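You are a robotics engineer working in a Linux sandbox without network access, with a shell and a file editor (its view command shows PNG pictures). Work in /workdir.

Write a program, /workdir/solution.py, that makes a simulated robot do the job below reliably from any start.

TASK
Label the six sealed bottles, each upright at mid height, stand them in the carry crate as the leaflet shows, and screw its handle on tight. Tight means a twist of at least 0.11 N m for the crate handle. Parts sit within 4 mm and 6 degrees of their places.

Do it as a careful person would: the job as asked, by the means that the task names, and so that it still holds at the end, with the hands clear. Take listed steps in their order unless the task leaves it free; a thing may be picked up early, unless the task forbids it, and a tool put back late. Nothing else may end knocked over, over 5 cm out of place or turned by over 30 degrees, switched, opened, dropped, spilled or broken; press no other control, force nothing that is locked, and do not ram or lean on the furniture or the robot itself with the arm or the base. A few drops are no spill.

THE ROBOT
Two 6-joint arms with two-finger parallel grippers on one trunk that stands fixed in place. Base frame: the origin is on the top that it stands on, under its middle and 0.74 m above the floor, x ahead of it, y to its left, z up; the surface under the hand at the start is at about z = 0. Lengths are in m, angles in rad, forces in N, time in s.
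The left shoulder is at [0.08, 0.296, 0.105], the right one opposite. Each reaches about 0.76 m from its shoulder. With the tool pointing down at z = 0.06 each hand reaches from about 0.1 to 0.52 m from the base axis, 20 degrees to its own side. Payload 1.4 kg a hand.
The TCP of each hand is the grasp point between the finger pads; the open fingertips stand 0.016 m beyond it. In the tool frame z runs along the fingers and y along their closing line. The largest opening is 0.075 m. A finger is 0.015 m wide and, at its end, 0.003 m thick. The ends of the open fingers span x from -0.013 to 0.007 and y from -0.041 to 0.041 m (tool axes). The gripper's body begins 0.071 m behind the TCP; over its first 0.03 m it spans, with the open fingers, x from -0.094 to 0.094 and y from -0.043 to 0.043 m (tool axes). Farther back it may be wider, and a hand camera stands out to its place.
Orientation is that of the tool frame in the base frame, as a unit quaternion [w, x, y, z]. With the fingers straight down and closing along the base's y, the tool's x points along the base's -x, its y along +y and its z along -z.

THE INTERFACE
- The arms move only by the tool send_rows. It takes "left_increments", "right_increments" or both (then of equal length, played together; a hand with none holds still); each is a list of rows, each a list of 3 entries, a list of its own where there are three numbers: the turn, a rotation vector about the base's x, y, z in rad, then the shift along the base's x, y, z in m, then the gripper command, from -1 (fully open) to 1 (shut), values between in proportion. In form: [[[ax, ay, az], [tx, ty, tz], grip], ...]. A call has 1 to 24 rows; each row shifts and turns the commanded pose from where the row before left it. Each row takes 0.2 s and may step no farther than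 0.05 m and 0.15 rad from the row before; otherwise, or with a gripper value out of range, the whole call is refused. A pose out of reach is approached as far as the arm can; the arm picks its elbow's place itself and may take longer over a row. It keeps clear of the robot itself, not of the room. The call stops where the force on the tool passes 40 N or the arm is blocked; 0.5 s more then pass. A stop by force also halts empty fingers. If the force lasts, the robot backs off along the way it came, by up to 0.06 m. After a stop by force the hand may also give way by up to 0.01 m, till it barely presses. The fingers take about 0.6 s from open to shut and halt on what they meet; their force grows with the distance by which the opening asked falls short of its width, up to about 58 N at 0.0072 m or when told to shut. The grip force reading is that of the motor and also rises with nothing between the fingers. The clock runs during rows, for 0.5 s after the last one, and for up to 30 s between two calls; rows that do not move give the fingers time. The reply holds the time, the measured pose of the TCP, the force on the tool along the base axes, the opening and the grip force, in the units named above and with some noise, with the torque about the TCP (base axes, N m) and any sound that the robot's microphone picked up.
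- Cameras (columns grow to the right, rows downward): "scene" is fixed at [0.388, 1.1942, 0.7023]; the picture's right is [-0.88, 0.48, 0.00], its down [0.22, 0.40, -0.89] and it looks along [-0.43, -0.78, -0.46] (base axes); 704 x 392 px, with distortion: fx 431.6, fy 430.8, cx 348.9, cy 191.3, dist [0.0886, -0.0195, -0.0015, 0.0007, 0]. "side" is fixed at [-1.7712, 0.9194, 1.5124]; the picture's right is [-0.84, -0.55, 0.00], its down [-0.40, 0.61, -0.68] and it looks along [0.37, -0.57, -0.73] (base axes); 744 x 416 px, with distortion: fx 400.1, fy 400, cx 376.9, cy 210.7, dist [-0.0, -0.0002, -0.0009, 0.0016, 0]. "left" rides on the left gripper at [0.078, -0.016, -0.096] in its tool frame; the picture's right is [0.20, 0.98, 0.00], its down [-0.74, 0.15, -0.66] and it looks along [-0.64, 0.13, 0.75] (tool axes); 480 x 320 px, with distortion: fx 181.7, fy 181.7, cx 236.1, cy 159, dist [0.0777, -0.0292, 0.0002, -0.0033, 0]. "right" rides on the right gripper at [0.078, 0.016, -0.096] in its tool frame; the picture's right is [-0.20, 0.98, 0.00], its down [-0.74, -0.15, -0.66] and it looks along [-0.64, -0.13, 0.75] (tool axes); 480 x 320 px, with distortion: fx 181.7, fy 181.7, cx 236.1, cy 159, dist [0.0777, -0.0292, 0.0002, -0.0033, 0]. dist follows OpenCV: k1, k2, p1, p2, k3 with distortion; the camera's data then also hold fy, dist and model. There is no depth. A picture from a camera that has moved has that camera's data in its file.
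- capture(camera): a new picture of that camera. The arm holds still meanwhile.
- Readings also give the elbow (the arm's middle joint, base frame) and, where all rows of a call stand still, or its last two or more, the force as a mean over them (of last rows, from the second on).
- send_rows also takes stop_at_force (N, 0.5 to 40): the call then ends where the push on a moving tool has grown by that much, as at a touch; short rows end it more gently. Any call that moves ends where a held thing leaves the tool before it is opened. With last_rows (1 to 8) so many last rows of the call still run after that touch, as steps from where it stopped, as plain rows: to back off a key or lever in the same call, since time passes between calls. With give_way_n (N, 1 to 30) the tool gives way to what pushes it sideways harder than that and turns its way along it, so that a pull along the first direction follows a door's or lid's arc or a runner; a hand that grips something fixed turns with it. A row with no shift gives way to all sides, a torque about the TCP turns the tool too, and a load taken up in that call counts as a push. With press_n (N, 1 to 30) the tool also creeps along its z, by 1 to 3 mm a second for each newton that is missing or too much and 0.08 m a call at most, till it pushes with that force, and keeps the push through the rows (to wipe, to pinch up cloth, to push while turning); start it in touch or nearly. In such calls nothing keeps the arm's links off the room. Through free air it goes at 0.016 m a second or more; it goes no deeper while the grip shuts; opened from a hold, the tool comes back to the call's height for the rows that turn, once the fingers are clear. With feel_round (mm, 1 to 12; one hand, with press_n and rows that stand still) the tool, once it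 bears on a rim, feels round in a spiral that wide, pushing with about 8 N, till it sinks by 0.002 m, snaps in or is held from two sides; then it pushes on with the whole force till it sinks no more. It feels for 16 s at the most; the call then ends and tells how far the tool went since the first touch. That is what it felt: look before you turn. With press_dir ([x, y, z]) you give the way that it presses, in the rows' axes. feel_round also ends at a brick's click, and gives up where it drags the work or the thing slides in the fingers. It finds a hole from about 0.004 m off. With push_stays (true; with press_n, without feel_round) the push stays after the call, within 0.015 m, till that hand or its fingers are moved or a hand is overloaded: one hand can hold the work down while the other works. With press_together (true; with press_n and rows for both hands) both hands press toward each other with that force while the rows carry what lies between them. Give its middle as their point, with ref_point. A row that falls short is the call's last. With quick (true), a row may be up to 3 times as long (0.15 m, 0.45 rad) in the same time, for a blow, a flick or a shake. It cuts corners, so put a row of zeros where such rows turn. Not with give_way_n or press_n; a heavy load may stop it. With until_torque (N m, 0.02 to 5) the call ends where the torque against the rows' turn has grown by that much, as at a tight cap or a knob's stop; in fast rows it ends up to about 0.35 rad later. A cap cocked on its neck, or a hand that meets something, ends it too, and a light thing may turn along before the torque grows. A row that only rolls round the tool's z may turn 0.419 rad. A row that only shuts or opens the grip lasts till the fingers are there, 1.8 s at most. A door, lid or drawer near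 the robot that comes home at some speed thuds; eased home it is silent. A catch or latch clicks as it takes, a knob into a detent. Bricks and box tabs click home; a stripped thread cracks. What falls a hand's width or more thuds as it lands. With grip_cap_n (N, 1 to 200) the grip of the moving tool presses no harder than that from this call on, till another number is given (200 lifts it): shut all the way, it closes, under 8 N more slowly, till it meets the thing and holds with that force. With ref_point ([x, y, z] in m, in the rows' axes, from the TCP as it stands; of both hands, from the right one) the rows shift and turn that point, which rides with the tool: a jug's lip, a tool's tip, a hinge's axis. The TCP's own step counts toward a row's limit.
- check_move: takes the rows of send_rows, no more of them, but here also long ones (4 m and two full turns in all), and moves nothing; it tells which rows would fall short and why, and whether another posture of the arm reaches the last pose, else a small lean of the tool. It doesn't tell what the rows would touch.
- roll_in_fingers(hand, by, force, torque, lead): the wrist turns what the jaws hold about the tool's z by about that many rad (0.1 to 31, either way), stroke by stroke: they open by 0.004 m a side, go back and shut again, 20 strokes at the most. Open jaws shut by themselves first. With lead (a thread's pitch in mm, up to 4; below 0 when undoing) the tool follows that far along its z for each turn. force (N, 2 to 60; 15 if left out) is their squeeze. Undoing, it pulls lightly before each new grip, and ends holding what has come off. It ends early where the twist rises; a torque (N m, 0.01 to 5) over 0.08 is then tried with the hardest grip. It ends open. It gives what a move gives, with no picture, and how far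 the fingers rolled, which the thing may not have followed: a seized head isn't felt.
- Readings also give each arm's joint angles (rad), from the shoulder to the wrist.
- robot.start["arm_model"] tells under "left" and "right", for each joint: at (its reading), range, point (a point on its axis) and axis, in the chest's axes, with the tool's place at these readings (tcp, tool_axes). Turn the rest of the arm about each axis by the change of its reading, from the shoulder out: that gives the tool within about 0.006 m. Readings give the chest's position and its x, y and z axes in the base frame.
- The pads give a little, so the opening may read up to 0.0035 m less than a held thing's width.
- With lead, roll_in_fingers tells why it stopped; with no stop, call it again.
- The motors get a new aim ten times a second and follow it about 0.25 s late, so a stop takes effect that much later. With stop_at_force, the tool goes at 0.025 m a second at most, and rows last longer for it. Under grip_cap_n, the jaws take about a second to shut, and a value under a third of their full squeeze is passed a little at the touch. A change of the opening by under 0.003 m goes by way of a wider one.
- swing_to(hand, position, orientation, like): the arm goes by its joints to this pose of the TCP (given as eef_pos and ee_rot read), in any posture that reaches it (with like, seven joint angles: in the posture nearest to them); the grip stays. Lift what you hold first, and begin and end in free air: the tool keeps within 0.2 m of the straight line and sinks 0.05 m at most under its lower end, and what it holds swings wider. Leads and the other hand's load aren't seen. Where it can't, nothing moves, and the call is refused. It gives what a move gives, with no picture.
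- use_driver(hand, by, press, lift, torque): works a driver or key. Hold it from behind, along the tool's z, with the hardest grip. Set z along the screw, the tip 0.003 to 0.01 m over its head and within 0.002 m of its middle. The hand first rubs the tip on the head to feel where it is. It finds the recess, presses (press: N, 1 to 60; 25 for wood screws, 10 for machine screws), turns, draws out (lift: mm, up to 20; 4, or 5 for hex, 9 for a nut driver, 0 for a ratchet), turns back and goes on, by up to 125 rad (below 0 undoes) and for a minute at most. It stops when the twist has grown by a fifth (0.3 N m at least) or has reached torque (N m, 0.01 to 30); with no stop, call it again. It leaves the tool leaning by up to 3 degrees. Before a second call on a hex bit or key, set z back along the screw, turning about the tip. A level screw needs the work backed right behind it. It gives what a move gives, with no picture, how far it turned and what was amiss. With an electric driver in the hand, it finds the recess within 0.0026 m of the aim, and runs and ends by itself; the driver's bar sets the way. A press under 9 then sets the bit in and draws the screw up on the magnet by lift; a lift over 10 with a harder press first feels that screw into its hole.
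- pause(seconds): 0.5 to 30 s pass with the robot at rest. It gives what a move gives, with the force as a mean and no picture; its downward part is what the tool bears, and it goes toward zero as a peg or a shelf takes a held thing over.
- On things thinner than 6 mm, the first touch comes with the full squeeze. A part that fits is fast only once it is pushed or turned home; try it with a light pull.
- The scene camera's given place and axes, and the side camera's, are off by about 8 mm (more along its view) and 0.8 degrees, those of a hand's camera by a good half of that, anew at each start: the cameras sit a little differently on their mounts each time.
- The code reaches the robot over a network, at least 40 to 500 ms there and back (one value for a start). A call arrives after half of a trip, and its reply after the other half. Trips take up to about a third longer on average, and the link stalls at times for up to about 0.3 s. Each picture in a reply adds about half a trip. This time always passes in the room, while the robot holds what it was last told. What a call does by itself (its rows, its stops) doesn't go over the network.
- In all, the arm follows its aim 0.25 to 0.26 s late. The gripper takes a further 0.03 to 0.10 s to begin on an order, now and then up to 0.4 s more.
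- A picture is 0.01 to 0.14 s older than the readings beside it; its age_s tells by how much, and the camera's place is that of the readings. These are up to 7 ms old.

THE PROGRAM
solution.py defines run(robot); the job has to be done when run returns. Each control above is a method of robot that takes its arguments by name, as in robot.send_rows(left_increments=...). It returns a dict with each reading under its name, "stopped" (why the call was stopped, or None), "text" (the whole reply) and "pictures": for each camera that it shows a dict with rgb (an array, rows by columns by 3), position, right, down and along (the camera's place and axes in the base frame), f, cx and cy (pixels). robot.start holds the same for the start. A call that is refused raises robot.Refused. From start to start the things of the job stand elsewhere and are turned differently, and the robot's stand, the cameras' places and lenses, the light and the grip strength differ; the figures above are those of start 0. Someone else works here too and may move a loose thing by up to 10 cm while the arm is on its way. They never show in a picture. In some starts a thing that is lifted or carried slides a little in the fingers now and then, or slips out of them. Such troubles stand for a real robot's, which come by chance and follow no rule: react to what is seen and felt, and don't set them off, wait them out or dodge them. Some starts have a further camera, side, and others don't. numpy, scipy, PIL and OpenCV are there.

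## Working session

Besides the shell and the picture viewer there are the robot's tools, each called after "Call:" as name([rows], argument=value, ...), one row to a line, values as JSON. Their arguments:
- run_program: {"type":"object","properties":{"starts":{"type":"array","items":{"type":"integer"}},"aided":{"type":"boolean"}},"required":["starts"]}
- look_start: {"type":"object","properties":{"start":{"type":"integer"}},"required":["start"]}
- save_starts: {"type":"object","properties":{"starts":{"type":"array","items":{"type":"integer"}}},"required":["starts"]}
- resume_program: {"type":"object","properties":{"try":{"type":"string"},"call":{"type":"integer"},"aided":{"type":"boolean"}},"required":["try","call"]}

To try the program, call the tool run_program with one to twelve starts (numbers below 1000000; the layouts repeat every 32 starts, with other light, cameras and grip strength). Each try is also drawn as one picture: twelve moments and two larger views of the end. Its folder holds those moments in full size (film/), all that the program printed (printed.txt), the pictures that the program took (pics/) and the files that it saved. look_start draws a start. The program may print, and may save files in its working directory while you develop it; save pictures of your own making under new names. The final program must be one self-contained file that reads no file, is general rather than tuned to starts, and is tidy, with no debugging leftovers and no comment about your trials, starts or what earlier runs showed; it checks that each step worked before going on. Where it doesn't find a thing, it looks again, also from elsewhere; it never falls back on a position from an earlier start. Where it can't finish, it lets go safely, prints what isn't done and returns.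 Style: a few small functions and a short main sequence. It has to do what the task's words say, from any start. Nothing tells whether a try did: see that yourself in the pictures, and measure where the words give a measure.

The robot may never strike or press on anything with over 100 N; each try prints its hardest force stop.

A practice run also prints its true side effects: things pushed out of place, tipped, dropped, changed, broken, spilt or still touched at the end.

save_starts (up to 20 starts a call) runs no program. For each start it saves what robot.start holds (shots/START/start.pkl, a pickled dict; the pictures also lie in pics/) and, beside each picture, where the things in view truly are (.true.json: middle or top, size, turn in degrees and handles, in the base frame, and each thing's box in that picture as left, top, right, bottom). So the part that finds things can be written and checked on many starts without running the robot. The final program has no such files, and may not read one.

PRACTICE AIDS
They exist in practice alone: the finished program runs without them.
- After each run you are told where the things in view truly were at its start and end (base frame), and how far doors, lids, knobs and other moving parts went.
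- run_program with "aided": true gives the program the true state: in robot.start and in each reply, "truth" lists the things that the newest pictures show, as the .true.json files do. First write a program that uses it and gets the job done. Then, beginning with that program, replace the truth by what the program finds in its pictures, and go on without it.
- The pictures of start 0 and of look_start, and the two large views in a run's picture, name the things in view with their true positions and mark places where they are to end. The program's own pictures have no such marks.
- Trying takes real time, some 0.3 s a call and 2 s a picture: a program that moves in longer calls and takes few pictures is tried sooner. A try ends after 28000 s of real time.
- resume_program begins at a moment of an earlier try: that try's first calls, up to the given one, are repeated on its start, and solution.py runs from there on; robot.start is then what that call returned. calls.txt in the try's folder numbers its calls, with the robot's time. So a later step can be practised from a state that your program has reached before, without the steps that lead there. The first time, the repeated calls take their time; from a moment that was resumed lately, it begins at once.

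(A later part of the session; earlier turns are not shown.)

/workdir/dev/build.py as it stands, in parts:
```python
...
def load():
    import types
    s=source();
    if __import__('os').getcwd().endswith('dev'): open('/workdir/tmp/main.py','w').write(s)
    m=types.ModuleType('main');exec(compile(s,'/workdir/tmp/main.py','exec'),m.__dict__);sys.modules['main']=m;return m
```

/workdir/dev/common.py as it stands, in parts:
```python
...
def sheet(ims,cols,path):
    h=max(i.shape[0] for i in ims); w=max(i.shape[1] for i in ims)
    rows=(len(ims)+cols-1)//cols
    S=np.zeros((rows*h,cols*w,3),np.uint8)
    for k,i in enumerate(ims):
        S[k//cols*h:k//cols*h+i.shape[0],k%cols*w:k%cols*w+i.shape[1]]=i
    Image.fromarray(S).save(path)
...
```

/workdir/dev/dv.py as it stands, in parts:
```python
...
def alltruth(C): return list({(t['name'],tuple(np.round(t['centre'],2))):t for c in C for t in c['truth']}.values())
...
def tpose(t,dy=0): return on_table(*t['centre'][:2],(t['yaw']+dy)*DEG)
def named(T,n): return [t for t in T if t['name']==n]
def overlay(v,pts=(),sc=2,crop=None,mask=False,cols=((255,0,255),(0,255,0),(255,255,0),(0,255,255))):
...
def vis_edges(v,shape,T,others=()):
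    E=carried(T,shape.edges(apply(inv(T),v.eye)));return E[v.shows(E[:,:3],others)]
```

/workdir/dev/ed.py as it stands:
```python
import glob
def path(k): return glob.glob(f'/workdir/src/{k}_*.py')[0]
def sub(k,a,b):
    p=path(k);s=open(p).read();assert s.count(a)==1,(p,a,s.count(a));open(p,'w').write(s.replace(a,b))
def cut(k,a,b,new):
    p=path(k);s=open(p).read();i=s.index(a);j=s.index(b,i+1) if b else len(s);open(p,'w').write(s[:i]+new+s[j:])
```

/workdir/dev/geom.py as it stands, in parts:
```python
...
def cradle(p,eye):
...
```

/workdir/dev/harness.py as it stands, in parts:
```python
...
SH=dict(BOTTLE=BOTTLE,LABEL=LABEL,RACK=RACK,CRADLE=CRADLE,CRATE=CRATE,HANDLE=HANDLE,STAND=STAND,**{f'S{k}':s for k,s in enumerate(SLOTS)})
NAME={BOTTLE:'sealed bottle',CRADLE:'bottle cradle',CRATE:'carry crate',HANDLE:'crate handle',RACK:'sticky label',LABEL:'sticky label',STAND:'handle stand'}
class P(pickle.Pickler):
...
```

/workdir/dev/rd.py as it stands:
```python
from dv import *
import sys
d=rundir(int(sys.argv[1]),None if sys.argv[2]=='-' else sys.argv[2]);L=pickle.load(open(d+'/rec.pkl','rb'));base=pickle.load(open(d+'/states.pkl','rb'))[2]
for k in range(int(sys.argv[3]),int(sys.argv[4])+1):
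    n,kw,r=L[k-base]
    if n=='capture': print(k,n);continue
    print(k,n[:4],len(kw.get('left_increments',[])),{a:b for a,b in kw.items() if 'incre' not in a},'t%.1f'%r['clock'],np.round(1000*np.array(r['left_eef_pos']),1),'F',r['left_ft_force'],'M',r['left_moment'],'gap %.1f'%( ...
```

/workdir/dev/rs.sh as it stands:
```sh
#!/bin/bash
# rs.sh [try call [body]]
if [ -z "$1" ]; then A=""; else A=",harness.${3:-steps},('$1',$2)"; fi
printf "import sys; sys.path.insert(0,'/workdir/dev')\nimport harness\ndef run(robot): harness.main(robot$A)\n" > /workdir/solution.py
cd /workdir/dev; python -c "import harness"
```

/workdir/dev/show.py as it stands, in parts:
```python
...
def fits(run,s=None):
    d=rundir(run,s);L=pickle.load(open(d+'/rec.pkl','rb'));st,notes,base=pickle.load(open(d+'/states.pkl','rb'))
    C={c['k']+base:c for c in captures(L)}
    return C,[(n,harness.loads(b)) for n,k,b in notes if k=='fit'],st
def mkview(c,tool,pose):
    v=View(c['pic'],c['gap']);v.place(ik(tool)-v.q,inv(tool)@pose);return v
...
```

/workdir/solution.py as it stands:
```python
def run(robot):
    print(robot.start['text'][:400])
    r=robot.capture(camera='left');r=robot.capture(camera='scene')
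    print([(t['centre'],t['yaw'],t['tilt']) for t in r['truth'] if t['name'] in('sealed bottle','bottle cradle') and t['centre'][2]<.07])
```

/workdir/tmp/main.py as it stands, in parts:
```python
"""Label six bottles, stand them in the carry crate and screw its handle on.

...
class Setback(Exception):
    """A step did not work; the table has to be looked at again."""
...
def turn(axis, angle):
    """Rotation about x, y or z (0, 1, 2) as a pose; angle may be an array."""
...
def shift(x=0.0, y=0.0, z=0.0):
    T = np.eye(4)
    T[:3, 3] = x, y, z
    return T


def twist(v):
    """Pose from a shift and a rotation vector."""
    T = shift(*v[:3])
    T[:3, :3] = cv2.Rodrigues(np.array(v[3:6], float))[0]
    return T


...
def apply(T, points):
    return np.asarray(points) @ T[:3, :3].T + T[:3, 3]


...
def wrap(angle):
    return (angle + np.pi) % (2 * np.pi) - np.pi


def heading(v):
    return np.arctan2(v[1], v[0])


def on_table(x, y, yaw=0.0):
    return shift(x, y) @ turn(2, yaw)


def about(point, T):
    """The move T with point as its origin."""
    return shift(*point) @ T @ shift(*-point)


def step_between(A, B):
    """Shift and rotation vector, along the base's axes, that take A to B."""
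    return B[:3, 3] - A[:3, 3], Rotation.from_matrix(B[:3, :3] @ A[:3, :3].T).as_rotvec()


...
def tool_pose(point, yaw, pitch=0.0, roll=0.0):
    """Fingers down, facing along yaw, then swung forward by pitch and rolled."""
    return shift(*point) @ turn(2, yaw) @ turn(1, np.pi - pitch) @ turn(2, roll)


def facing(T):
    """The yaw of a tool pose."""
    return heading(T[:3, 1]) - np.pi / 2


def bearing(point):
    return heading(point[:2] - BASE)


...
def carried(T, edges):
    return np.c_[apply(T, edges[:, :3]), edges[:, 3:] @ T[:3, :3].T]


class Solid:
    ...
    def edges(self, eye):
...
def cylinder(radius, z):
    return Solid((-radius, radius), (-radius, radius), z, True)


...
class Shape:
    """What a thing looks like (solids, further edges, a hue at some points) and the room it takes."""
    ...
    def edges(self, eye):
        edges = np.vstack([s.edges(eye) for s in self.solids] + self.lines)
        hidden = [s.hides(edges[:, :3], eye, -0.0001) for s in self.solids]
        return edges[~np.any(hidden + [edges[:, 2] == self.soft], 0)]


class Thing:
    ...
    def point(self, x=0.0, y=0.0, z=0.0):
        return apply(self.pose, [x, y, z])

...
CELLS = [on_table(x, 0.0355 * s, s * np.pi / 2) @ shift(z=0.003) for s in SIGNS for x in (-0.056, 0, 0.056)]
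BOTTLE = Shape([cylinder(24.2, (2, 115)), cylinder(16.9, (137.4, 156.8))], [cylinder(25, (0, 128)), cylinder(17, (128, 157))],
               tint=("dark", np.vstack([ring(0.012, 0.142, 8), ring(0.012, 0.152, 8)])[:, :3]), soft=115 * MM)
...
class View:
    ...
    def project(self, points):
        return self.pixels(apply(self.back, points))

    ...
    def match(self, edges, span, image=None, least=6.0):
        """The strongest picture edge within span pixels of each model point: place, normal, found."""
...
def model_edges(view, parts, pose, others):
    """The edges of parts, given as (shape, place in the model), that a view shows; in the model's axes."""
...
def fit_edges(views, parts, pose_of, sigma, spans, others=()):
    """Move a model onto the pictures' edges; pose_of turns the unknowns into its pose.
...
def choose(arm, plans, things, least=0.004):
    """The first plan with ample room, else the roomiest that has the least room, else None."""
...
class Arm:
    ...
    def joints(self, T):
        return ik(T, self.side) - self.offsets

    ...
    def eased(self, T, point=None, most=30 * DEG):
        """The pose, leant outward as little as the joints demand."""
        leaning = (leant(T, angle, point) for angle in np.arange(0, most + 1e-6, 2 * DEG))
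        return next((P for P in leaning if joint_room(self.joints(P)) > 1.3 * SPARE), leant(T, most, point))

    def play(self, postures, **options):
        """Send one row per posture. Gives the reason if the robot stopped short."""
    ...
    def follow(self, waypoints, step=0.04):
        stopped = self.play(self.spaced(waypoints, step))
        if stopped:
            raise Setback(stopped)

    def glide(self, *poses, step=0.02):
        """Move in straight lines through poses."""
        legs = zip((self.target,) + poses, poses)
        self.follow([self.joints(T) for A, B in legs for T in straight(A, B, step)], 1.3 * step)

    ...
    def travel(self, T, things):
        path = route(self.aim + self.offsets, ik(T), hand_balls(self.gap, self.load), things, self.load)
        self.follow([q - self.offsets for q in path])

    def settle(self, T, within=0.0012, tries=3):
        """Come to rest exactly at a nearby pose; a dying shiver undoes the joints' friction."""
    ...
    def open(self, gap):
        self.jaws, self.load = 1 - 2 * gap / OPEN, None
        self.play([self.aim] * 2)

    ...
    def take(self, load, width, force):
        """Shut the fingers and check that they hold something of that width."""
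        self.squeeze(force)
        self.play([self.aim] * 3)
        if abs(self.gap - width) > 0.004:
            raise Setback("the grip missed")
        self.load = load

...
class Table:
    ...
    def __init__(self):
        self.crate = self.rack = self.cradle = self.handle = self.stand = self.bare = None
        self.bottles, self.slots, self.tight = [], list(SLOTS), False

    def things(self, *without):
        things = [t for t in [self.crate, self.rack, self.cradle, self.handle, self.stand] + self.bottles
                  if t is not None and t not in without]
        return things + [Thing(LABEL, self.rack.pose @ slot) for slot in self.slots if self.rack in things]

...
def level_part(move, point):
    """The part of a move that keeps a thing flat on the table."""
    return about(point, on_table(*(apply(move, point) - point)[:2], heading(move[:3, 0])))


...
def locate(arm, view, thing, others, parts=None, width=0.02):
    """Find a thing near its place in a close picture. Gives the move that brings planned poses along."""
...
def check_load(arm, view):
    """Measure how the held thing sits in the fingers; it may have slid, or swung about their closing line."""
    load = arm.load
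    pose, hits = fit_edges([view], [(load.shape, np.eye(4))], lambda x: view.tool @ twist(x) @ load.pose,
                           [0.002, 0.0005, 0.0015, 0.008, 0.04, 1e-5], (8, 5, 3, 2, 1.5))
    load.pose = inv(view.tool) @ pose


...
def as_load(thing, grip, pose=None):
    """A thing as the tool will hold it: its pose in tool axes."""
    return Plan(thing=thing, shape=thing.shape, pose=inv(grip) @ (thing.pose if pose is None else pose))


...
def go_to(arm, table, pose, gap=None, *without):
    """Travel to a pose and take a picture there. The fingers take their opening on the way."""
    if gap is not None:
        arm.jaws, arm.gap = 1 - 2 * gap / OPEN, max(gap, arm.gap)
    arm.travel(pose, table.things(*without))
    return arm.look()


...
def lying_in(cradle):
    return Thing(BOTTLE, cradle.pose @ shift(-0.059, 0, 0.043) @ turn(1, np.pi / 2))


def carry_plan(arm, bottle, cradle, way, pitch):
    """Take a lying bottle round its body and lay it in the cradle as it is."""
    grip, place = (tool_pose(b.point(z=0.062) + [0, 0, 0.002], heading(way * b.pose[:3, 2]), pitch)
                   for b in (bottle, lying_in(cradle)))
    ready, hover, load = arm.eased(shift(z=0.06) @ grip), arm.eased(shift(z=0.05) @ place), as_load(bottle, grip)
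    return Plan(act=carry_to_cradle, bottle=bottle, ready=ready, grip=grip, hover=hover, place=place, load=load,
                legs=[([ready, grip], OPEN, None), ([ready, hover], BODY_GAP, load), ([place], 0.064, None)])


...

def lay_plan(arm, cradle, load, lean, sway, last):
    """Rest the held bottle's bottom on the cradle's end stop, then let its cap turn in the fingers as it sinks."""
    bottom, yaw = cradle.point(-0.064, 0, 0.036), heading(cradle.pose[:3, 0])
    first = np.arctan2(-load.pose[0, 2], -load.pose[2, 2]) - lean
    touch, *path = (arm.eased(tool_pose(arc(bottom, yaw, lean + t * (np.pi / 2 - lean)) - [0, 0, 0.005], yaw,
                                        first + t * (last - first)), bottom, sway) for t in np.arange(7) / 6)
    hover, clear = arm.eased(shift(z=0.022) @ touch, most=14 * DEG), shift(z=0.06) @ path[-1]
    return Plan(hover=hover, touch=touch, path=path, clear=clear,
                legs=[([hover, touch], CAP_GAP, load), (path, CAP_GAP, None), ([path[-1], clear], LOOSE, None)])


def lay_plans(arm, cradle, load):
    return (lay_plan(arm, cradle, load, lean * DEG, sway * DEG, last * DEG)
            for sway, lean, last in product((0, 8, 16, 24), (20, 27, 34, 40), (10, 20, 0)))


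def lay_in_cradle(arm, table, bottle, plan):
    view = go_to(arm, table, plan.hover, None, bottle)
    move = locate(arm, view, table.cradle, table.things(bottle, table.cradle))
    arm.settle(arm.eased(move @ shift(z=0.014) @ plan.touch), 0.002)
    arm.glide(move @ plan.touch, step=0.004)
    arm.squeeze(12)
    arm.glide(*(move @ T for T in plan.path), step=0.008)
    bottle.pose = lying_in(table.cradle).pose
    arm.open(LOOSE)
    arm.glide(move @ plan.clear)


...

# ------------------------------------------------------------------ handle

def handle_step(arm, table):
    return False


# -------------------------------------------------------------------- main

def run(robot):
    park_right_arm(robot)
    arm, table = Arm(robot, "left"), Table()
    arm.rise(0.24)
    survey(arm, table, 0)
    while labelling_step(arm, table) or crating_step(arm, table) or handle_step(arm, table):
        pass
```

```bash
cd /workdir/dev; cat > t20.py <<'EOF'
from show import *
run=33;C,F,st=fits(run);ims=[]
for n in (52,106,160,215,270):
    shape,pose,move,parts,others,tool,cam=[x for k,x in F if k==n][0]
    v=mkview(C[n],tool,cam);load=as_load(Thing(BOTTLE,np.eye(4)),tool_pose([0,0,CAP_HEIGHT],0,30*DEG));P=load.pose
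    tb=min(named(C[n]['truth'],'sealed bottle'),key=lambda t:np.linalg.norm(t['centre']-tool[:3,3]))
    a=Plan(load=load);check_load(a,v)
    W=tool@load.pose
    print(n,'cap in tool',1000*apply(load.pose,[0,0,CAP_HEIGHT]),'rot',step_between(P,load.pose)[1]/DEG,'mid err: plan',1000*(apply(tool@P,BOTTLE.middle)-tb['centre']),'fit',1000*(apply(W,BOTTLE.middle)-tb['centre']),tb['tilt'],np.arccos(W[2,2])/DEG)
    if len(ims)<2: ims.append(overlay(v,[vis_edges(v,BOTTLE,tool@P),vis_edges(v,BOTTLE,W)],4,(170,120,320,320)))
for n in (44,98):
    shape,pose,move,parts,others,tool,cam=[x for k,x in F if k==n][0]
    v=mkview(C[n],tool,cam);tb=min(named(C[n]['truth'],'sealed bottle'),key=lambda t:np.linalg.norm(t['centre']-tool[:3,3]))
    ims.append(overlay(v,[vis_edges(v,BOTTLE,on_table(*tb['centre'][:2])),vis_edges(v,BOTTLE,move@pose)],5,(180,160,300,320)))
sheet(ims,2,'/workdir/tmp/a.png')
EOF
python t20.py
```

```text
52 cap in tool [ 1.53  0.31 -0.17] rot [-0.2  -2.11  0.  ] mid err: plan [ 0.88 -3.15 -4.68] fit [ 1.52 -3.8  -5.76] 34 32.40078278429948
106 cap in tool [-0.15  0.49 -0.02] rot [-0.37 -2.07  0.  ] mid err: plan [ 0.18 -0.81 -5.12] fit [ 1.21 -3.08 -6.42] 34 32.504920014657245
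160 cap in tool [ 0.47  0.74 -1.75] rot [-0.81  0.06  0.  ] mid err: plan [ 0.08 -2.04 -6.41] fit [ 1.52 -1.61 -4.45] 34 34.65223956311353
215 cap in tool [ 0.42  0.13 -0.79] rot [-0.03 -1.28  0.  ] mid err: plan [ 1.26 -2.54 -6.34] fit [ 1.45 -3.49 -6.37] 33 33.021933883430016
270 cap in tool [-1.02  0.49 -0.64] rot [-0.5  -1.69  0.  ] mid err: plan [ 0.36 -0.42 -5.96] fit [ 1.53 -3.18 -6.44] 34 32.964075907059026
```

View /workdir/tmp/a.png

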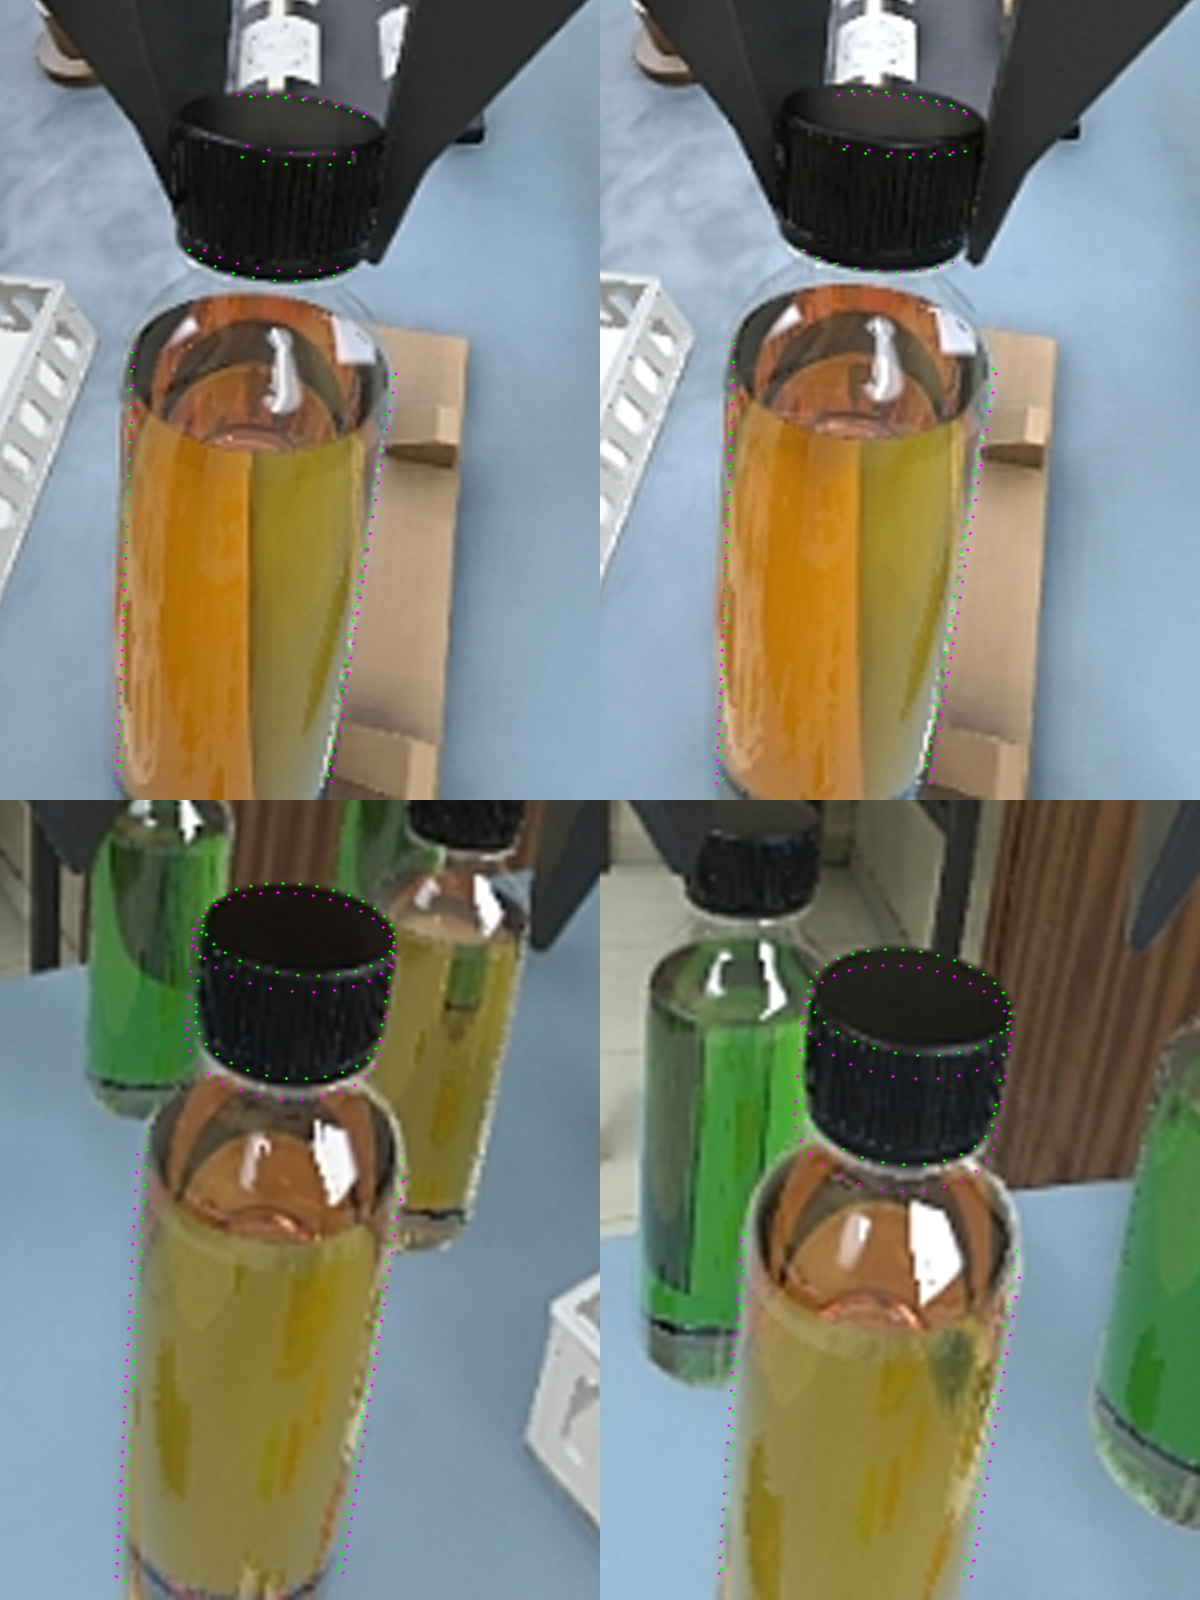

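```bash
cd /workdir/dev; cat > t21.py <<'EOF'
from show import *
from scipy.optimize import least_squares as lsq
run=33;C,F,st=fits(run)
T0=alltruth([C[44],C[52],C[61]]);crate=Thing(CRATE,tpose(named(T0,'carry crate')[0]))
print(named(T0,'sealed bottle')[0]['size'])
def capE(r,z0,z1,eye): return Shape([cylinder(r,(z0,z1))]).edges(eye)
D=[]
for n in (44,98,151,206,262,96,149,260):
    shape,pose,move,parts,others,tool,cam=[x for k,x in F if k==n][0];v=mkview(C[n],tool,cam);T=C[n]['truth']
    B=[Thing(BOTTLE,on_table(*t['centre'][:2])) for t in named(T,'sealed bottle') if t['centre'][2]>.07]
    fixed=[crate]+[Thing(CRADLE,tpose(t)) for t in named(T,'bottle cradle')];obs=[]
    CAP=Shape([cylinder(16.7,(137.4,157))])
    for th in B+fixed:
        O=[o for o in B+fixed if o is not th];sh=CAP if th.shape is BOTTLE else th.shape
        P,h=fit_edges([v],[(BOTTLE if sh is CAP else sh,np.eye(4))],lambda x:about(th.middle,twist(x))@th.pose,[.01]*3+[.01]*3,(6,4,3,2),O)
        if h<.3: continue
        E=model_edges(v,[(sh,np.eye(4))],P,O+([Thing(Shape([cylinder(22,(0,125))]),P)] if sh is CAP else []))
        if len(E)<20: continue
        at,nn,ok=v.match(carried(P,E),1.5);obs.append((th,sh is CAP,E[ok],at[ok],nn[ok]))
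    print(n,[(o[1],len(o[2]),round(np.linalg.norm(o[0].middle-v.eye),2)) for o in obs]);D.append((v,obs))
def res(x):
    out=[]
    for k,(v,obs) in enumerate(D):
        W=about(v.eye,twist(x[4+6*k:10+6*k]))
        for th,cap,E,at,nn in obs:
            p=E[:,:3].copy()
            if cap:
                p[:,:2]*=1+x[0]/.0167;p[:,2]+=x[1]+(p[:,2]-.147)/.02*x[2]
            r=((v.project(apply(inv(W)@th.pose,p))-at)*nn).sum(1)
            if cap:
                c=v.project(apply(inv(W)@th.pose,[0,0,.147]));r=r+x[3]*1000*np.sign(((at-c)*nn).sum(1))
            out.append(r*(1 if cap else .5))
        out.append(x[4+6*k:10+6*k]/[.004,.004,.004,.01,.01,.01]*3)
    return np.concatenate(out+[[x[3]*BW]])
for BW in (1e6,0):
    s=lsq(res,np.zeros(4+6*len(D)),loss='soft_l1',f_scale=.4,x_scale=.001);print(1000*s.x[:4]);print(1000*s.x[4:].reshape(-1,6))
EOF
python t21.py
```

```text
[0.05, 0.05, 0.157]
44 [(True, 45, np.float64(0.28)), (True, 44, np.float64(0.2)), (True, 40, np.float64(0.29)), (True, 40, np.float64(0.36)), (True, 32, np.float64(0.33)), (True, 39, np.float64(0.41)), (False, 268, np.float64(0.3))]
98 [(True, 44, np.float64(0.2)), (True, 21, np.float64(0.25)), (True, 33, np.float64(0.26)), (True, 44, np.float64(0.26)), (True, 36, np.float64(0.35))]
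151 [(True, 45, np.float64(0.21)), (True, 20, np.float64(0.31)), (True, 48, np.float64(0.25)), (True, 39, np.float64(0.32))]
206 [(True, 45, np.float64(0.21)), (True, 39, np.float64(0.22))]
262 [(True, 43, np.float64(0.21)), (True, 45, np.float64(0.28))]
96 [(True, 44, np.float64(0.34)), (True, 49, np.float64(0.21)), (True, 45, np.float64(0.37)), (True, 41, np.float64(0.4)), (False, 173, np.float64(0.38)), (False, 53, np.float64(0.28))]
149 [(True, 44, np.float64(0.21)), (True, 45, np.float64(0.21)), (True, 25, np.float64(0.4)), (True, 15, np.float64(0.42))]
260 [(True, 46, np.float64(0.25)), (True, 18, np.float64(0.21)), (True, 47, np.float64(0.22))]
[-0.42 -3.22 -0.13  0.  ]
[[ -2.41  -0.52  -4.23  -6.47  -9.83   0.31]
 [ -0.22  -1.28  -4.95  -7.74  -5.68   8.54]
 [ -0.85  -0.42  -4.6   -5.88  -4.53   4.54]
 [  1.47  -0.63  -6.03 -14.32  -5.3    3.14]
 [  0.08  -0.82  -6.86  -0.37  -3.89   7.31]
 [ -0.19  -0.58  -2.07  -5.91  -1.9    7.75]
 [ -0.93   1.    -4.88  -4.82 -11.41   4.6 ]
 [  0.42   1.61  -6.69  -0.72   0.82   1.56]]
[-0.43 -3.22 -0.14  0.01]
[[ -2.41  -0.52  -4.24  -6.44  -9.84   0.3 ]
 [ -0.23  -1.28  -4.96  -7.7   -5.69   8.53]
 [ -0.86  -0.42  -4.61  -5.84  -4.56   4.55]
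 [  1.46  -0.65  -6.07 -14.08  -5.41   3.14]
 [  0.08  -0.82  -6.86  -0.36  -3.89   7.3 ]
 [ -0.19  -0.58  -2.07  -5.91  -1.9    7.75]
 [ -0.93   1.    -4.9   -4.78 -11.41   4.6 ]
 [  0.42   1.6   -6.69  -0.69   0.83   1.51]]
```

```bash
cd /workdir; for r in 015 016; do tail -n 45 runs/${r}_*/printed.txt | cut -c1-170; done; cat runs/016_*/solution.py | cut -c1-220
```

```text
   TRUTH [(' crate', [0.378, 0.058, 0.031], -93.0, 0, [0.0, 0.062]), ('handle', [0.378, 0.058, 0.129], -162.0, 0, [0.051, 0.207])] gap 0.0523 M [-0.06, -0.03, 0.02] lag6 
  t83.3 [0.3799 0.0534 0.2038] e [ 3.   1.8 11.8] [-17.6  14.1  44. ] F [1.4, -1.0, 2.2] M [0.06, -0.12, -0.02] gap 0.0197 14.5 stopped in row 3 (left hand): the held thi
   TRUTH [(' crate', [0.375, 0.054, 0.031], -97.0, 0, [0.0, 0.062]), ('handle', [0.375, 0.054, 0.129], -177.0, 0, [0.051, 0.208])] gap 0.0197 M [0.06, -0.12, -0.02] lag6 
Traceback (most recent call last):
  File "solution.py", line 17, in run
    b.path(L,[(P+off*.5,ori(a,27,x)) for x in np.linspace(r0,r1,int(abs(r1-r0)/8)+2)[1:]]);t=tr(b,N,'right')
    ~~~~~~^^^^^^^^^^^^^^^^^^^^^^^^^^^^^^^^^^^^^^^^^^^^^^^^^^^^^^^^^^^^^^^^^^^^^^^^^^^^^^^^
  File "/workdir/dev/lib.py", line 24, in path
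    r=s.robot.send_rows(**{h+'_increments':rows},**kw);s.cmd[h]=(p0,R0);s.upd(r,h)
Refused: row 1 steps farther than a row can; nothing moved
   TRUTH [(' crate', [0.378, 0.058, 0.031], -93.0, 0, [0.0, 0.062]), ('handle', [0.378, 0.058, 0.129], -162.0, 0, [0.051, 0.207])] gap 0.0523 M [-0.08, -0.02, -0.03] lag6
   TRUTH [(' crate', [0.378, 0.058, 0.031], -93.0, 0, [0.0, 0.062]), ('handle', [0.378, 0.058, 0.129], 163.0, 0, [0.051, 0.207])] gap 0.0276 M [-0.04, -0.02, 0.05] lag6 -
   TRUTH [(' crate', [0.378, 0.058, 0.031], -93.0, 0, [0.0, 0.062]), ('handle', [0.378, 0.058, 0.129], 95.0, 0, [0.051, 0.207])] gap 0.0277 M [-0.04, -0.02, 0.05] lag6 -0
   TRUTH [(' crate', [0.379, 0.058, 0.031], -94.0, 0, [0.0, 0.062]), ('handle', [0.379, 0.058, 0.129], 55.0, 0, [0.051, 0.207])] gap 0.028 M [-0.13, 0.11, 0.01] lag6 -0.0
   TRUTH [(' crate', [0.379, 0.058, 0.031], -94.0, 0, [0.0, 0.062]), ('handle', [0.379, 0.058, 0.129], 56.0, 0, [0.051, 0.207])] gap 0.0529 M [-0.06, -0.05, -0.04] lag6 -

   TRUTH [(' crate', [0.379, 0.058, 0.031], -94.0, 0, [0.0, 0.062]), ('handle', [0.379, 0.058, 0.129], 16.0, 0, [0.051, 0.207])] gap 0.0282 M [-0.01, 0.12, 0.06] lag6 -0.
   TRUTH [(' crate', [0.379, 0.058, 0.031], -94.0, 0, [0.0, 0.062]), ('handle', [0.379, 0.058, 0.129], -39.0, 0, [0.051, 0.207])] gap 0.0283 M [-0.02, -0.02, 0.09] lag6 -
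   TRUTH [(' crate', [0.382, 0.059, 0.031], -95.0, 0, [0.0, 0.063]), ('handle', [0.382, 0.058, 0.129], -124.0, 0, [0.05, 0.207])] gap 0.0286 M [-0.15, 0.05, 0.06] lag6 -0
   TRUTH [(' crate', [0.382, 0.059, 0.031], -95.0, 0, [0.0, 0.062]), ('handle', [0.382, 0.059, 0.128], -124.0, 0, [0.05, 0.206])] gap 0.0521 M [-0.05, -0.01, 0.0] lag6 -0

   TRUTH [(' crate', [0.384, 0.058, 0.031], -95.0, 0, [0.0, 0.062]), ('handle', [0.384, 0.058, 0.128], -165.0, 0, [0.05, 0.206])] gap 0.0273 M [-0.06, 0.01, 0.05] lag6 -0
   TRUTH [(' crate', [0.384, 0.058, 0.031], -95.0, 0, [0.0, 0.062]), ('handle', [0.384, 0.058, 0.128], 140.0, 0, [0.05, 0.206])] gap 0.0273 M [-0.06, 0.05, 0.04] lag6 -0.
   TRUTH [(' crate', [0.385, 0.059, 0.031], -95.0, 0, [0.0, 0.062]), ('handle', [0.385, 0.058, 0.128], 54.0, 0, [0.05, 0.206])] gap 0.0273 M [-0.06, 0.09, 0.04] lag6 -0.0
   TRUTH [(' crate', [0.385, 0.059, 0.031], -95.0, 0, [0.0, 0.062]), ('handle', [0.385, 0.059, 0.128], 55.0, 0, [0.05, 0.206])] gap 0.0527 M [-0.03, -0.04, -0.01] lag6 -0

   TRUTH [(' crate', [0.387, 0.058, 0.031], -95.0, 0, [0.0, 0.062]), ('handle', [0.387, 0.058, 0.128], 15.0, 0, [0.05, 0.206])] gap 0.028 M [-0.07, 0.02, 0.07] lag6 -0.01
   TRUTH [(' crate', [0.387, 0.058, 0.031], -95.0, 0, [0.0, 0.062]), ('handle', [0.387, 0.058, 0.127], -39.0, 0, [0.049, 0.205])] gap 0.028 M [-0.02, -0.07, 0.03] lag6 -0
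   TRUTH [(' crate', [0.387, 0.058, 0.031], -95.0, 0, [0.0, 0.062]), ('handle', [0.387, 0.058, 0.127], -124.0, 0, [0.049, 0.205])] gap 0.0281 M [-0.04, 0.14, 0.03] lag6 -
   TRUTH [(' crate', [0.387, 0.058, 0.031], -95.0, 0, [0.0, 0.062]), ('handle', [0.387, 0.058, 0.127], -124.0, 0, [0.049, 0.205])] gap 0.0523 M [-0.07, -0.07, 0.01] lag6 

   TRUTH [(' crate', [0.388, 0.057, 0.031], -95.0, 0, [0.0, 0.062]), ('handle', [0.388, 0.057, 0.127], -166.0, 0, [0.049, 0.205])] gap 0.0272 M [-0.08, -0.01, 0.02] lag6 
   TRUTH [(' crate', [0.388, 0.057, 0.031], -95.0, 0, [0.0, 0.062]), ('handle', [0.388, 0.057, 0.127], 140.0, 0, [0.049, 0.205])] gap 0.0273 M [0.03, 0.02, 0.05] lag6 -0.
   TRUTH [(' crate', [0.39, 0.058, 0.031], -96.0, 0, [0.0, 0.062]), ('handle', [0.39, 0.058, 0.126], 55.0, 0, [0.048, 0.204])] gap 0.0274 M [-0.06, 0.11, 0.0] lag6 -0.022
   TRUTH [(' crate', [0.39, 0.058, 0.031], -96.0, 0, [0.0, 0.062]), ('handle', [0.39, 0.058, 0.126], 55.0, 0, [0.048, 0.204])] gap 0.0524 M [-0.08, -0.04, 0.03] lag6 -0.0

   TRUTH [(' crate', [0.391, 0.057, 0.031], -96.0, 0, [0.0, 0.062]), ('handle', [0.391, 0.057, 0.126], 14.0, 0, [0.048, 0.204])] gap 0.0279 M [0.02, 0.09, 0.06] lag6 -0.0
   TRUTH [(' crate', [0.392, 0.053, 0.031], -106.0, 0, [0.0, 0.062]), ('handle', [0.392, 0.053, 0.126], -33.0, 0, [0.048, 0.204])] gap 0.0284 M [-0.01, 0.17, 0.24] lag6 -
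   TRUTH [(' crate', [0.403, 0.053, 0.031], 176.0, 0, [0.0, 0.062]), ('handle', [0.403, 0.053, 0.126], -111.0, 0, [0.048, 0.204])] gap 0.0305 M [-0.07, 0.17, 0.22] lag6 -
   TRUTH [(' crate', [0.403, 0.053, 0.031], 176.0, 0, [0.0, 0.062]), ('handle', [0.403, 0.053, 0.126], -111.0, 0, [0.048, 0.204])] gap 0.0531 M [-0.08, -0.03, 0.01] lag6 

import sys; sys.path.insert(0,'/workdir/dev')
from lib import *
L='left'
def tr(b,name,h=L):
    b.cap(h);o=[t for t in b.truth if t['name'] in name]
    print('   TRUTH',[(t['name'][-6:],t['centre'],t['yaw'],t['tilt'],t['foot_top_z']) for t in o],'gap',b.r['left_finger_gap'],'M',b.r['left_moment'],'lag6',(ik(L,*b.cmd[L])-b.q(L))[5].round(3))
    return {t['name']:t for t in o}
N=('crate handle','carry crate')
def run(robot):
    b=Bot(robot);b.g[L]=-.4;b.quiet=True
    b.go(L,b.cmd[L][0]+[0,0,.035],b.cmd[L][1]);t=tr(b,N,'right')
    for k in range(6):
        H=t['crate handle'];P=np.array([*H['centre'][:2],H['foot_top_z'][1]-.006])+[-.001,-.004,-.003];a=az(L,P);roll=(a-H['yaw']+100)%180-100
        p=b.cmd[L][0];R=ori(a,27,roll);b.goj(L,p,R);b.go(L,P,R);b.fine(L,P,R,n=2)
        b.grip(L,1-2*28/75,1,grip_cap_n=5);off=b.cmd[L][0]-P
        for r0,r1 in [(roll,roll+60),(roll+60,roll+120),(roll+120,100)]:
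            b.path(L,[(P+off*.5,ori(a,27,x)) for x in np.linspace(r0,r1,int(abs(r1-r0)/8)+2)[1:]]);t=tr(b,N,'right')
        b.grip(L,-.4,2);b.go(L,b.cmd[L][0]+[0,0,.05]-R[:,2]*.01,b.cmd[L][1]);t=tr(b,N,'right');print()
        if t['carry crate']['yaw']<-125 or t['carry crate']['yaw']>0: break
    b.save()
```

```bash
cd /workdir/dev; grep -o "M \[.*" ../runs/016_*/printed.txt | tail -9; cat > /tmp/e1.py <<'EOF'
from ed import *
sub('b','[cylinder(24.2, (2, 115)), cylinder(16.9, (137.4, 156.8))]','[cylinder(23.6, (2, 115)), cylinder(16.35, (137.4, 156.8))]')
cut('h','def lay_plan(','def lay_in_cradle','''def lay_plan(arm, cradle, load, lean, sway, last):
    """Rest the held bottle's bottom on the cradle's end stop, then let its cap turn in the fingers as it sinks."""
    pivot, yaw = cradle.point(-0.063, 0, 0.035), heading(cradle.pose[:3, 0])
    first = np.arctan2(-load.pose[0, 2], -load.pose[2, 2]) - lean

    def pose(t):
        bottom = cradle.pose @ shift(-0.063, 0, 0.031) @ turn(1, lean + t * (np.pi / 2 - lean)) @ shift(0.003 * t - 0.011)
        return arm.eased(tool_pose(apply(bottom, [0, 0, CAP_HEIGHT]), yaw, first + t * (last - first)), pivot, sway)

    touch, *path = map(pose, np.arange(7) / 6)
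    hover, clear = arm.eased(shift(z=0.022) @ touch, most=14 * DEG), shift(z=0.06) @ path[-1]
    return Plan(hover=hover, touch=touch, path=path, clear=clear,
                legs=[([hover, touch], CAP_GAP, load), (path, CAP_GAP, None), ([path[-1], clear], LOOSE, None)])


def lay_plans(arm, cradle, load):
    return (lay_plan(arm, cradle, load, lean * DEG, sway * DEG, last * DEG)
            for sway, lean, last in product((0, 8, 16, 24), (28, 35, 21, 42), (10, 20, 0)))


''')
sub('g','shift(-0.059, 0, 0.043)','shift(-0.063, 0, 0.043)')
sub('g','''    grip, place = (tool_pose(b.point(z=0.062) + [0, 0, 0.002], heading(way * b.pose[:3, 2]), pitch)
                   for b in (bottle, lying_in(cradle)))''','''    grip, place = (tool_pose(b.point(z=height) + [0, 0, 0.002], heading(way * b.pose[:3, 2]), pitch)
                   for b, height in ((bottle, 0.062), (lying_in(cradle), 0.066)))''')
sub('f','self.bottles, self.slots, self.tight = [], list(SLOTS), False','self.bottles, self.slots, self.screwed, self.tight = [], list(SLOTS), None, False')
open(path('j'),'w').write('''# ------------------------------------------------------------------ handle

BAR, ENGAGED = 0.147, 0.052
FORK, STROKE, THREAD = 0.028, 100 * DEG, 6 * np.pi
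TWIST = 0.17
PECKS = sorted((np.array([3.2 * i + 1.6 * j, 2.8 * j]) * MM for i in range(-4, 5) for j in range(-3, 4)),
               key=lambda offset: np.hypot(offset[0], 1.3 * offset[1]))[:31]


def filled(table):
    """The parts of the full crate, for fitting."""
    return [(CRATE, np.eye(4))] + [(BOTTLE, cell) for cell in CELLS]


def over_stud(arm, crate, load, yaw, height):
    """The tool's pose with the held handle's foot over the stud; high up the handle may lean."""
    foot = crate.point(z=height)
    return arm.eased(shift(*foot) @ turn(2, yaw) @ inv(load.pose), foot, max(0.0, 4 * (height - 0.08)))


def mount_plan(arm, table, quarter, slack, pitch, aside, side):
    """Grip the bar across or by its ends, draw the handle from its stand and lower it between the rows."""
    handle, crate = table.handle, table.crate
    bar, gap = handle.point(z=BAR), (0.045, OPEN)[quarter % 2]
    turned = about(bar, turn(2, slack)) @ handle.pose
    grip = tool_pose(bar, heading(turned[:3, 0]) + quarter * np.pi / 2, pitch)
    load, width = as_load(handle, grip, turned), (0.015, 0.058)[quarter % 2]
    ready, drawn = arm.eased(shift(z=0.03) @ grip @ shift(z=-0.02)), shift(z=0.034) @ grip
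    lifted = arm.eased(shift(z=0.02) @ drawn)
    yaw = bearing(crate.place) + aside - quarter * np.pi / 2
    path = [over_stud(arm, crate, load, yaw, height) for height in (0.18, 0.155, 0.13, 0.11, 0.09, 0.07)]
    back = bearing(crate.place) + aside + side
    look = arm.eased(shift(-0.135 * np.cos(back), -0.135 * np.sin(back), 0.01) @ path[-1])
    return Plan(ready=ready, grip=grip, drawn=drawn, lifted=lifted, look=look, path=path, load=load, gap=gap, width=width,
                legs=[([ready, grip], gap, None), ([drawn], width, None), ([lifted, look, path[0]], width, load),
                      (path, width, None)])


def mount_plans(arm, table):
    handle = table.handle
    quarters = sorted(range(4), key=lambda q: abs(wrap(heading(handle.pose[:3, 0]) + q * np.pi / 2 - bearing(handle.place))))
    for slack, pitch, quarter, side in product((0, 15, -15), (24, 30, 37, 44, 52), quarters[:2], (0, 25, -25)):
        yield mount_plan(arm, table, quarter, slack * DEG, pitch * DEG, 0.0, side * DEG)


def take_handle(arm, table, plan):
    handle = table.handle
    view = go_to(arm, table, plan.ready, plan.gap)
    move = locate(arm, view, handle, table.things(handle))
    arm.settle(move @ plan.grip)
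    arm.take(plan.load, plan.width, 40)
    arm.glide(move @ plan.drawn, arm.eased(move @ plan.lifted), step=0.004)


def sink(arm, hover, depth):
    """Lower the tool gently from a pose. Tells how far it really got."""
    arm.play([arm.joints(shift(z=-t * depth) @ hover) + 0.15 * SHIVER * (-1) ** k
              for k, t in enumerate(np.minimum(np.arange(1, 11) / 7, 1))] + [arm.joints(shift(z=-depth) @ hover)])
    return hover[2, 3] - arm.pose[2, 3]


def mount_handle(arm, table, plan):
    """Feel for the stud with the handle's foot: over it, the foot sinks less far than on the bridge beside it."""
    handle, crate = table.handle, table.crate
    view = go_to(arm, table, plan.look, None, handle)
    check_load(arm, view)
    move = locate(arm, view, crate, table.things(handle, crate, *table.bottles), filled(table))
    for bottle in table.bottles:
        bottle.pose = level_part(move, crate.middle) @ bottle.pose
    path = [arm.eased(move @ T @ plan.load.planned @ inv(arm.load.pose)) for T in plan.path]
    along = crate.pose[:3, 0] * np.sign(crate.pose[:3, 0] @ path[-1][:3, 2])
    beside = [arm.eased(shift(*-0.028 * along) @ T) for T in path]
    arm.travel(beside[0], table.things(handle))
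    arm.glide(*beside[1:], step=0.008)
    arm.settle(beside[-1], 0.002)
    bridge = sink(arm, beside[-1], 0.033)
    arm.glide(beside[-1], step=0.008)
    for offset in PECKS:
        hover = shift(*apply(turn(2, facing(path[-1])), [*offset, 0]) + [0, 0, 0.027 - bridge]) @ path[-1]
        arm.settle(hover, 0.001, 2)
        depth = sink(arm, hover, 0.021)
        if depth > 0.0145:
            depth = sink(arm, shift(z=-0.021) @ hover, 0.011) + 0.021
        print(offset, bridge, depth)
        if 0.0145 < depth < 0.0235:
            handle.pose, table.screwed = crate.pose @ shift(z=ENGAGED) @ turn(2, heading(
                (inv(crate.pose) @ arm.pose @ arm.load.pose)[:3, 0])), 0.0
            arm.glide(shift(z=-depth) @ hover, step=0.004)
            arm.open(plan.gap)
            arm.glide(arm.eased(shift(z=0.045 - depth) @ hover), step=0.008)
            return
        arm.glide(hover, step=0.008)
    arm.glide(*path[::-1], step=0.008)
    raise Setback("the handle does not go onto its stud")


def stroke_plan(arm, handle, pitch):
    """The half-open fingers straddle the bar and turn it clockwise, like a fork."""
    bar = handle.point(z=BAR + 0.001)
    across = wrap(2 * (bearing(bar) - heading(handle.pose[:3, 0]) + 12 * DEG)) / 2 - 12 * DEG
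    first = np.arctan2(np.sin(across) * np.cos(pitch), np.cos(across))
    poses = [tool_pose(bar, bearing(bar), pitch, roll) for roll in np.linspace(first, STROKE, 5)]
    over = [arm.eased(shift(z=0.045) @ T) for T in (poses[0], poses[-1])]
    return Plan(poses=poses, over=over, legs=[(poses + over, 0.045, None)])


def turn_bar(arm, table, plan):
    """One stroke, slow near the thread's end. Tells whether the twist rose."""
    handle = table.handle
    arm.settle(plan.poses[0], 0.002)
    arm.open(FORK)
    start, end = arm.aim, arm.joints(plan.poses[-1])
    ahead = THREAD - table.screwed - 40 * DEG
    turns, whole = [0.0], abs(end - start)[5]
    while turns[-1] < whole:
        turns.append(min(whole, turns[-1] + (0.09 if turns[-1] < ahead else 0.012)))
    stopped = arm.play([arm.joints(plan.poses[0] @ turn(2, angle)) for angle in turns[1:]], until_torque=TWIST)
    arm.open(0.045)
    arm.glide(arm.eased(shift(z=0.045) @ arm.target), step=0.015)
    return bool(stopped)


def tighten(arm, table):
    handle = table.handle
    before = heading(handle.pose[:3, 0])
    plan = choose(arm, (stroke_plan(arm, handle, pitch * DEG) for pitch in (18, 22, 27, 32, 38)), table.things(handle), -0.004)
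    if plan is None:
        raise Setback("the handle is out of reach")
    arm.jaws = 1 - 2 * 0.045 / OPEN
    arm.follow([arm.joints(plan.over[0])])
    move = locate(arm, arm.look(), handle, [])
    table.screwed += wrap(before - heading(handle.pose[:3, 0]))
    plan = stroke_plan(arm, Thing(HANDLE, move @ plan.handle), plan.pitch)
    table.tight = turn_bar(arm, table, plan)


def handle_step(arm, table):
    """Do the next piece of screwing on the handle. Tells whether there was one."""
    if table.tight:
        return False
    if table.screwed is None:
        plan = choose(arm, mount_plans(arm, table), table.things(table.handle), 0.001)
        if plan is None:
            raise Setback("the handle cannot be got at")
        take_handle(arm, table, plan)
        mount_handle(arm, table, plan)
    else:
        tighten(arm, table)
    return True
''')
EOF
PYTHONPATH=. python /tmp/e1.py
```

```text
M [-0.07, -0.07, 0.01] lag6 -0.007
M [-0.08, -0.01, 0.02] lag6 -0.009
M [0.03, 0.02, 0.05] lag6 -0.018
M [-0.06, 0.11, 0.0] lag6 -0.022
M [-0.08, -0.04, 0.03] lag6 -0.009
M [0.02, 0.09, 0.06] lag6 -0.009
M [-0.01, 0.17, 0.24] lag6 -0.036
M [-0.07, 0.17, 0.22] lag6 -0.036
M [-0.08, -0.03, 0.01] lag6 -0.006
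```

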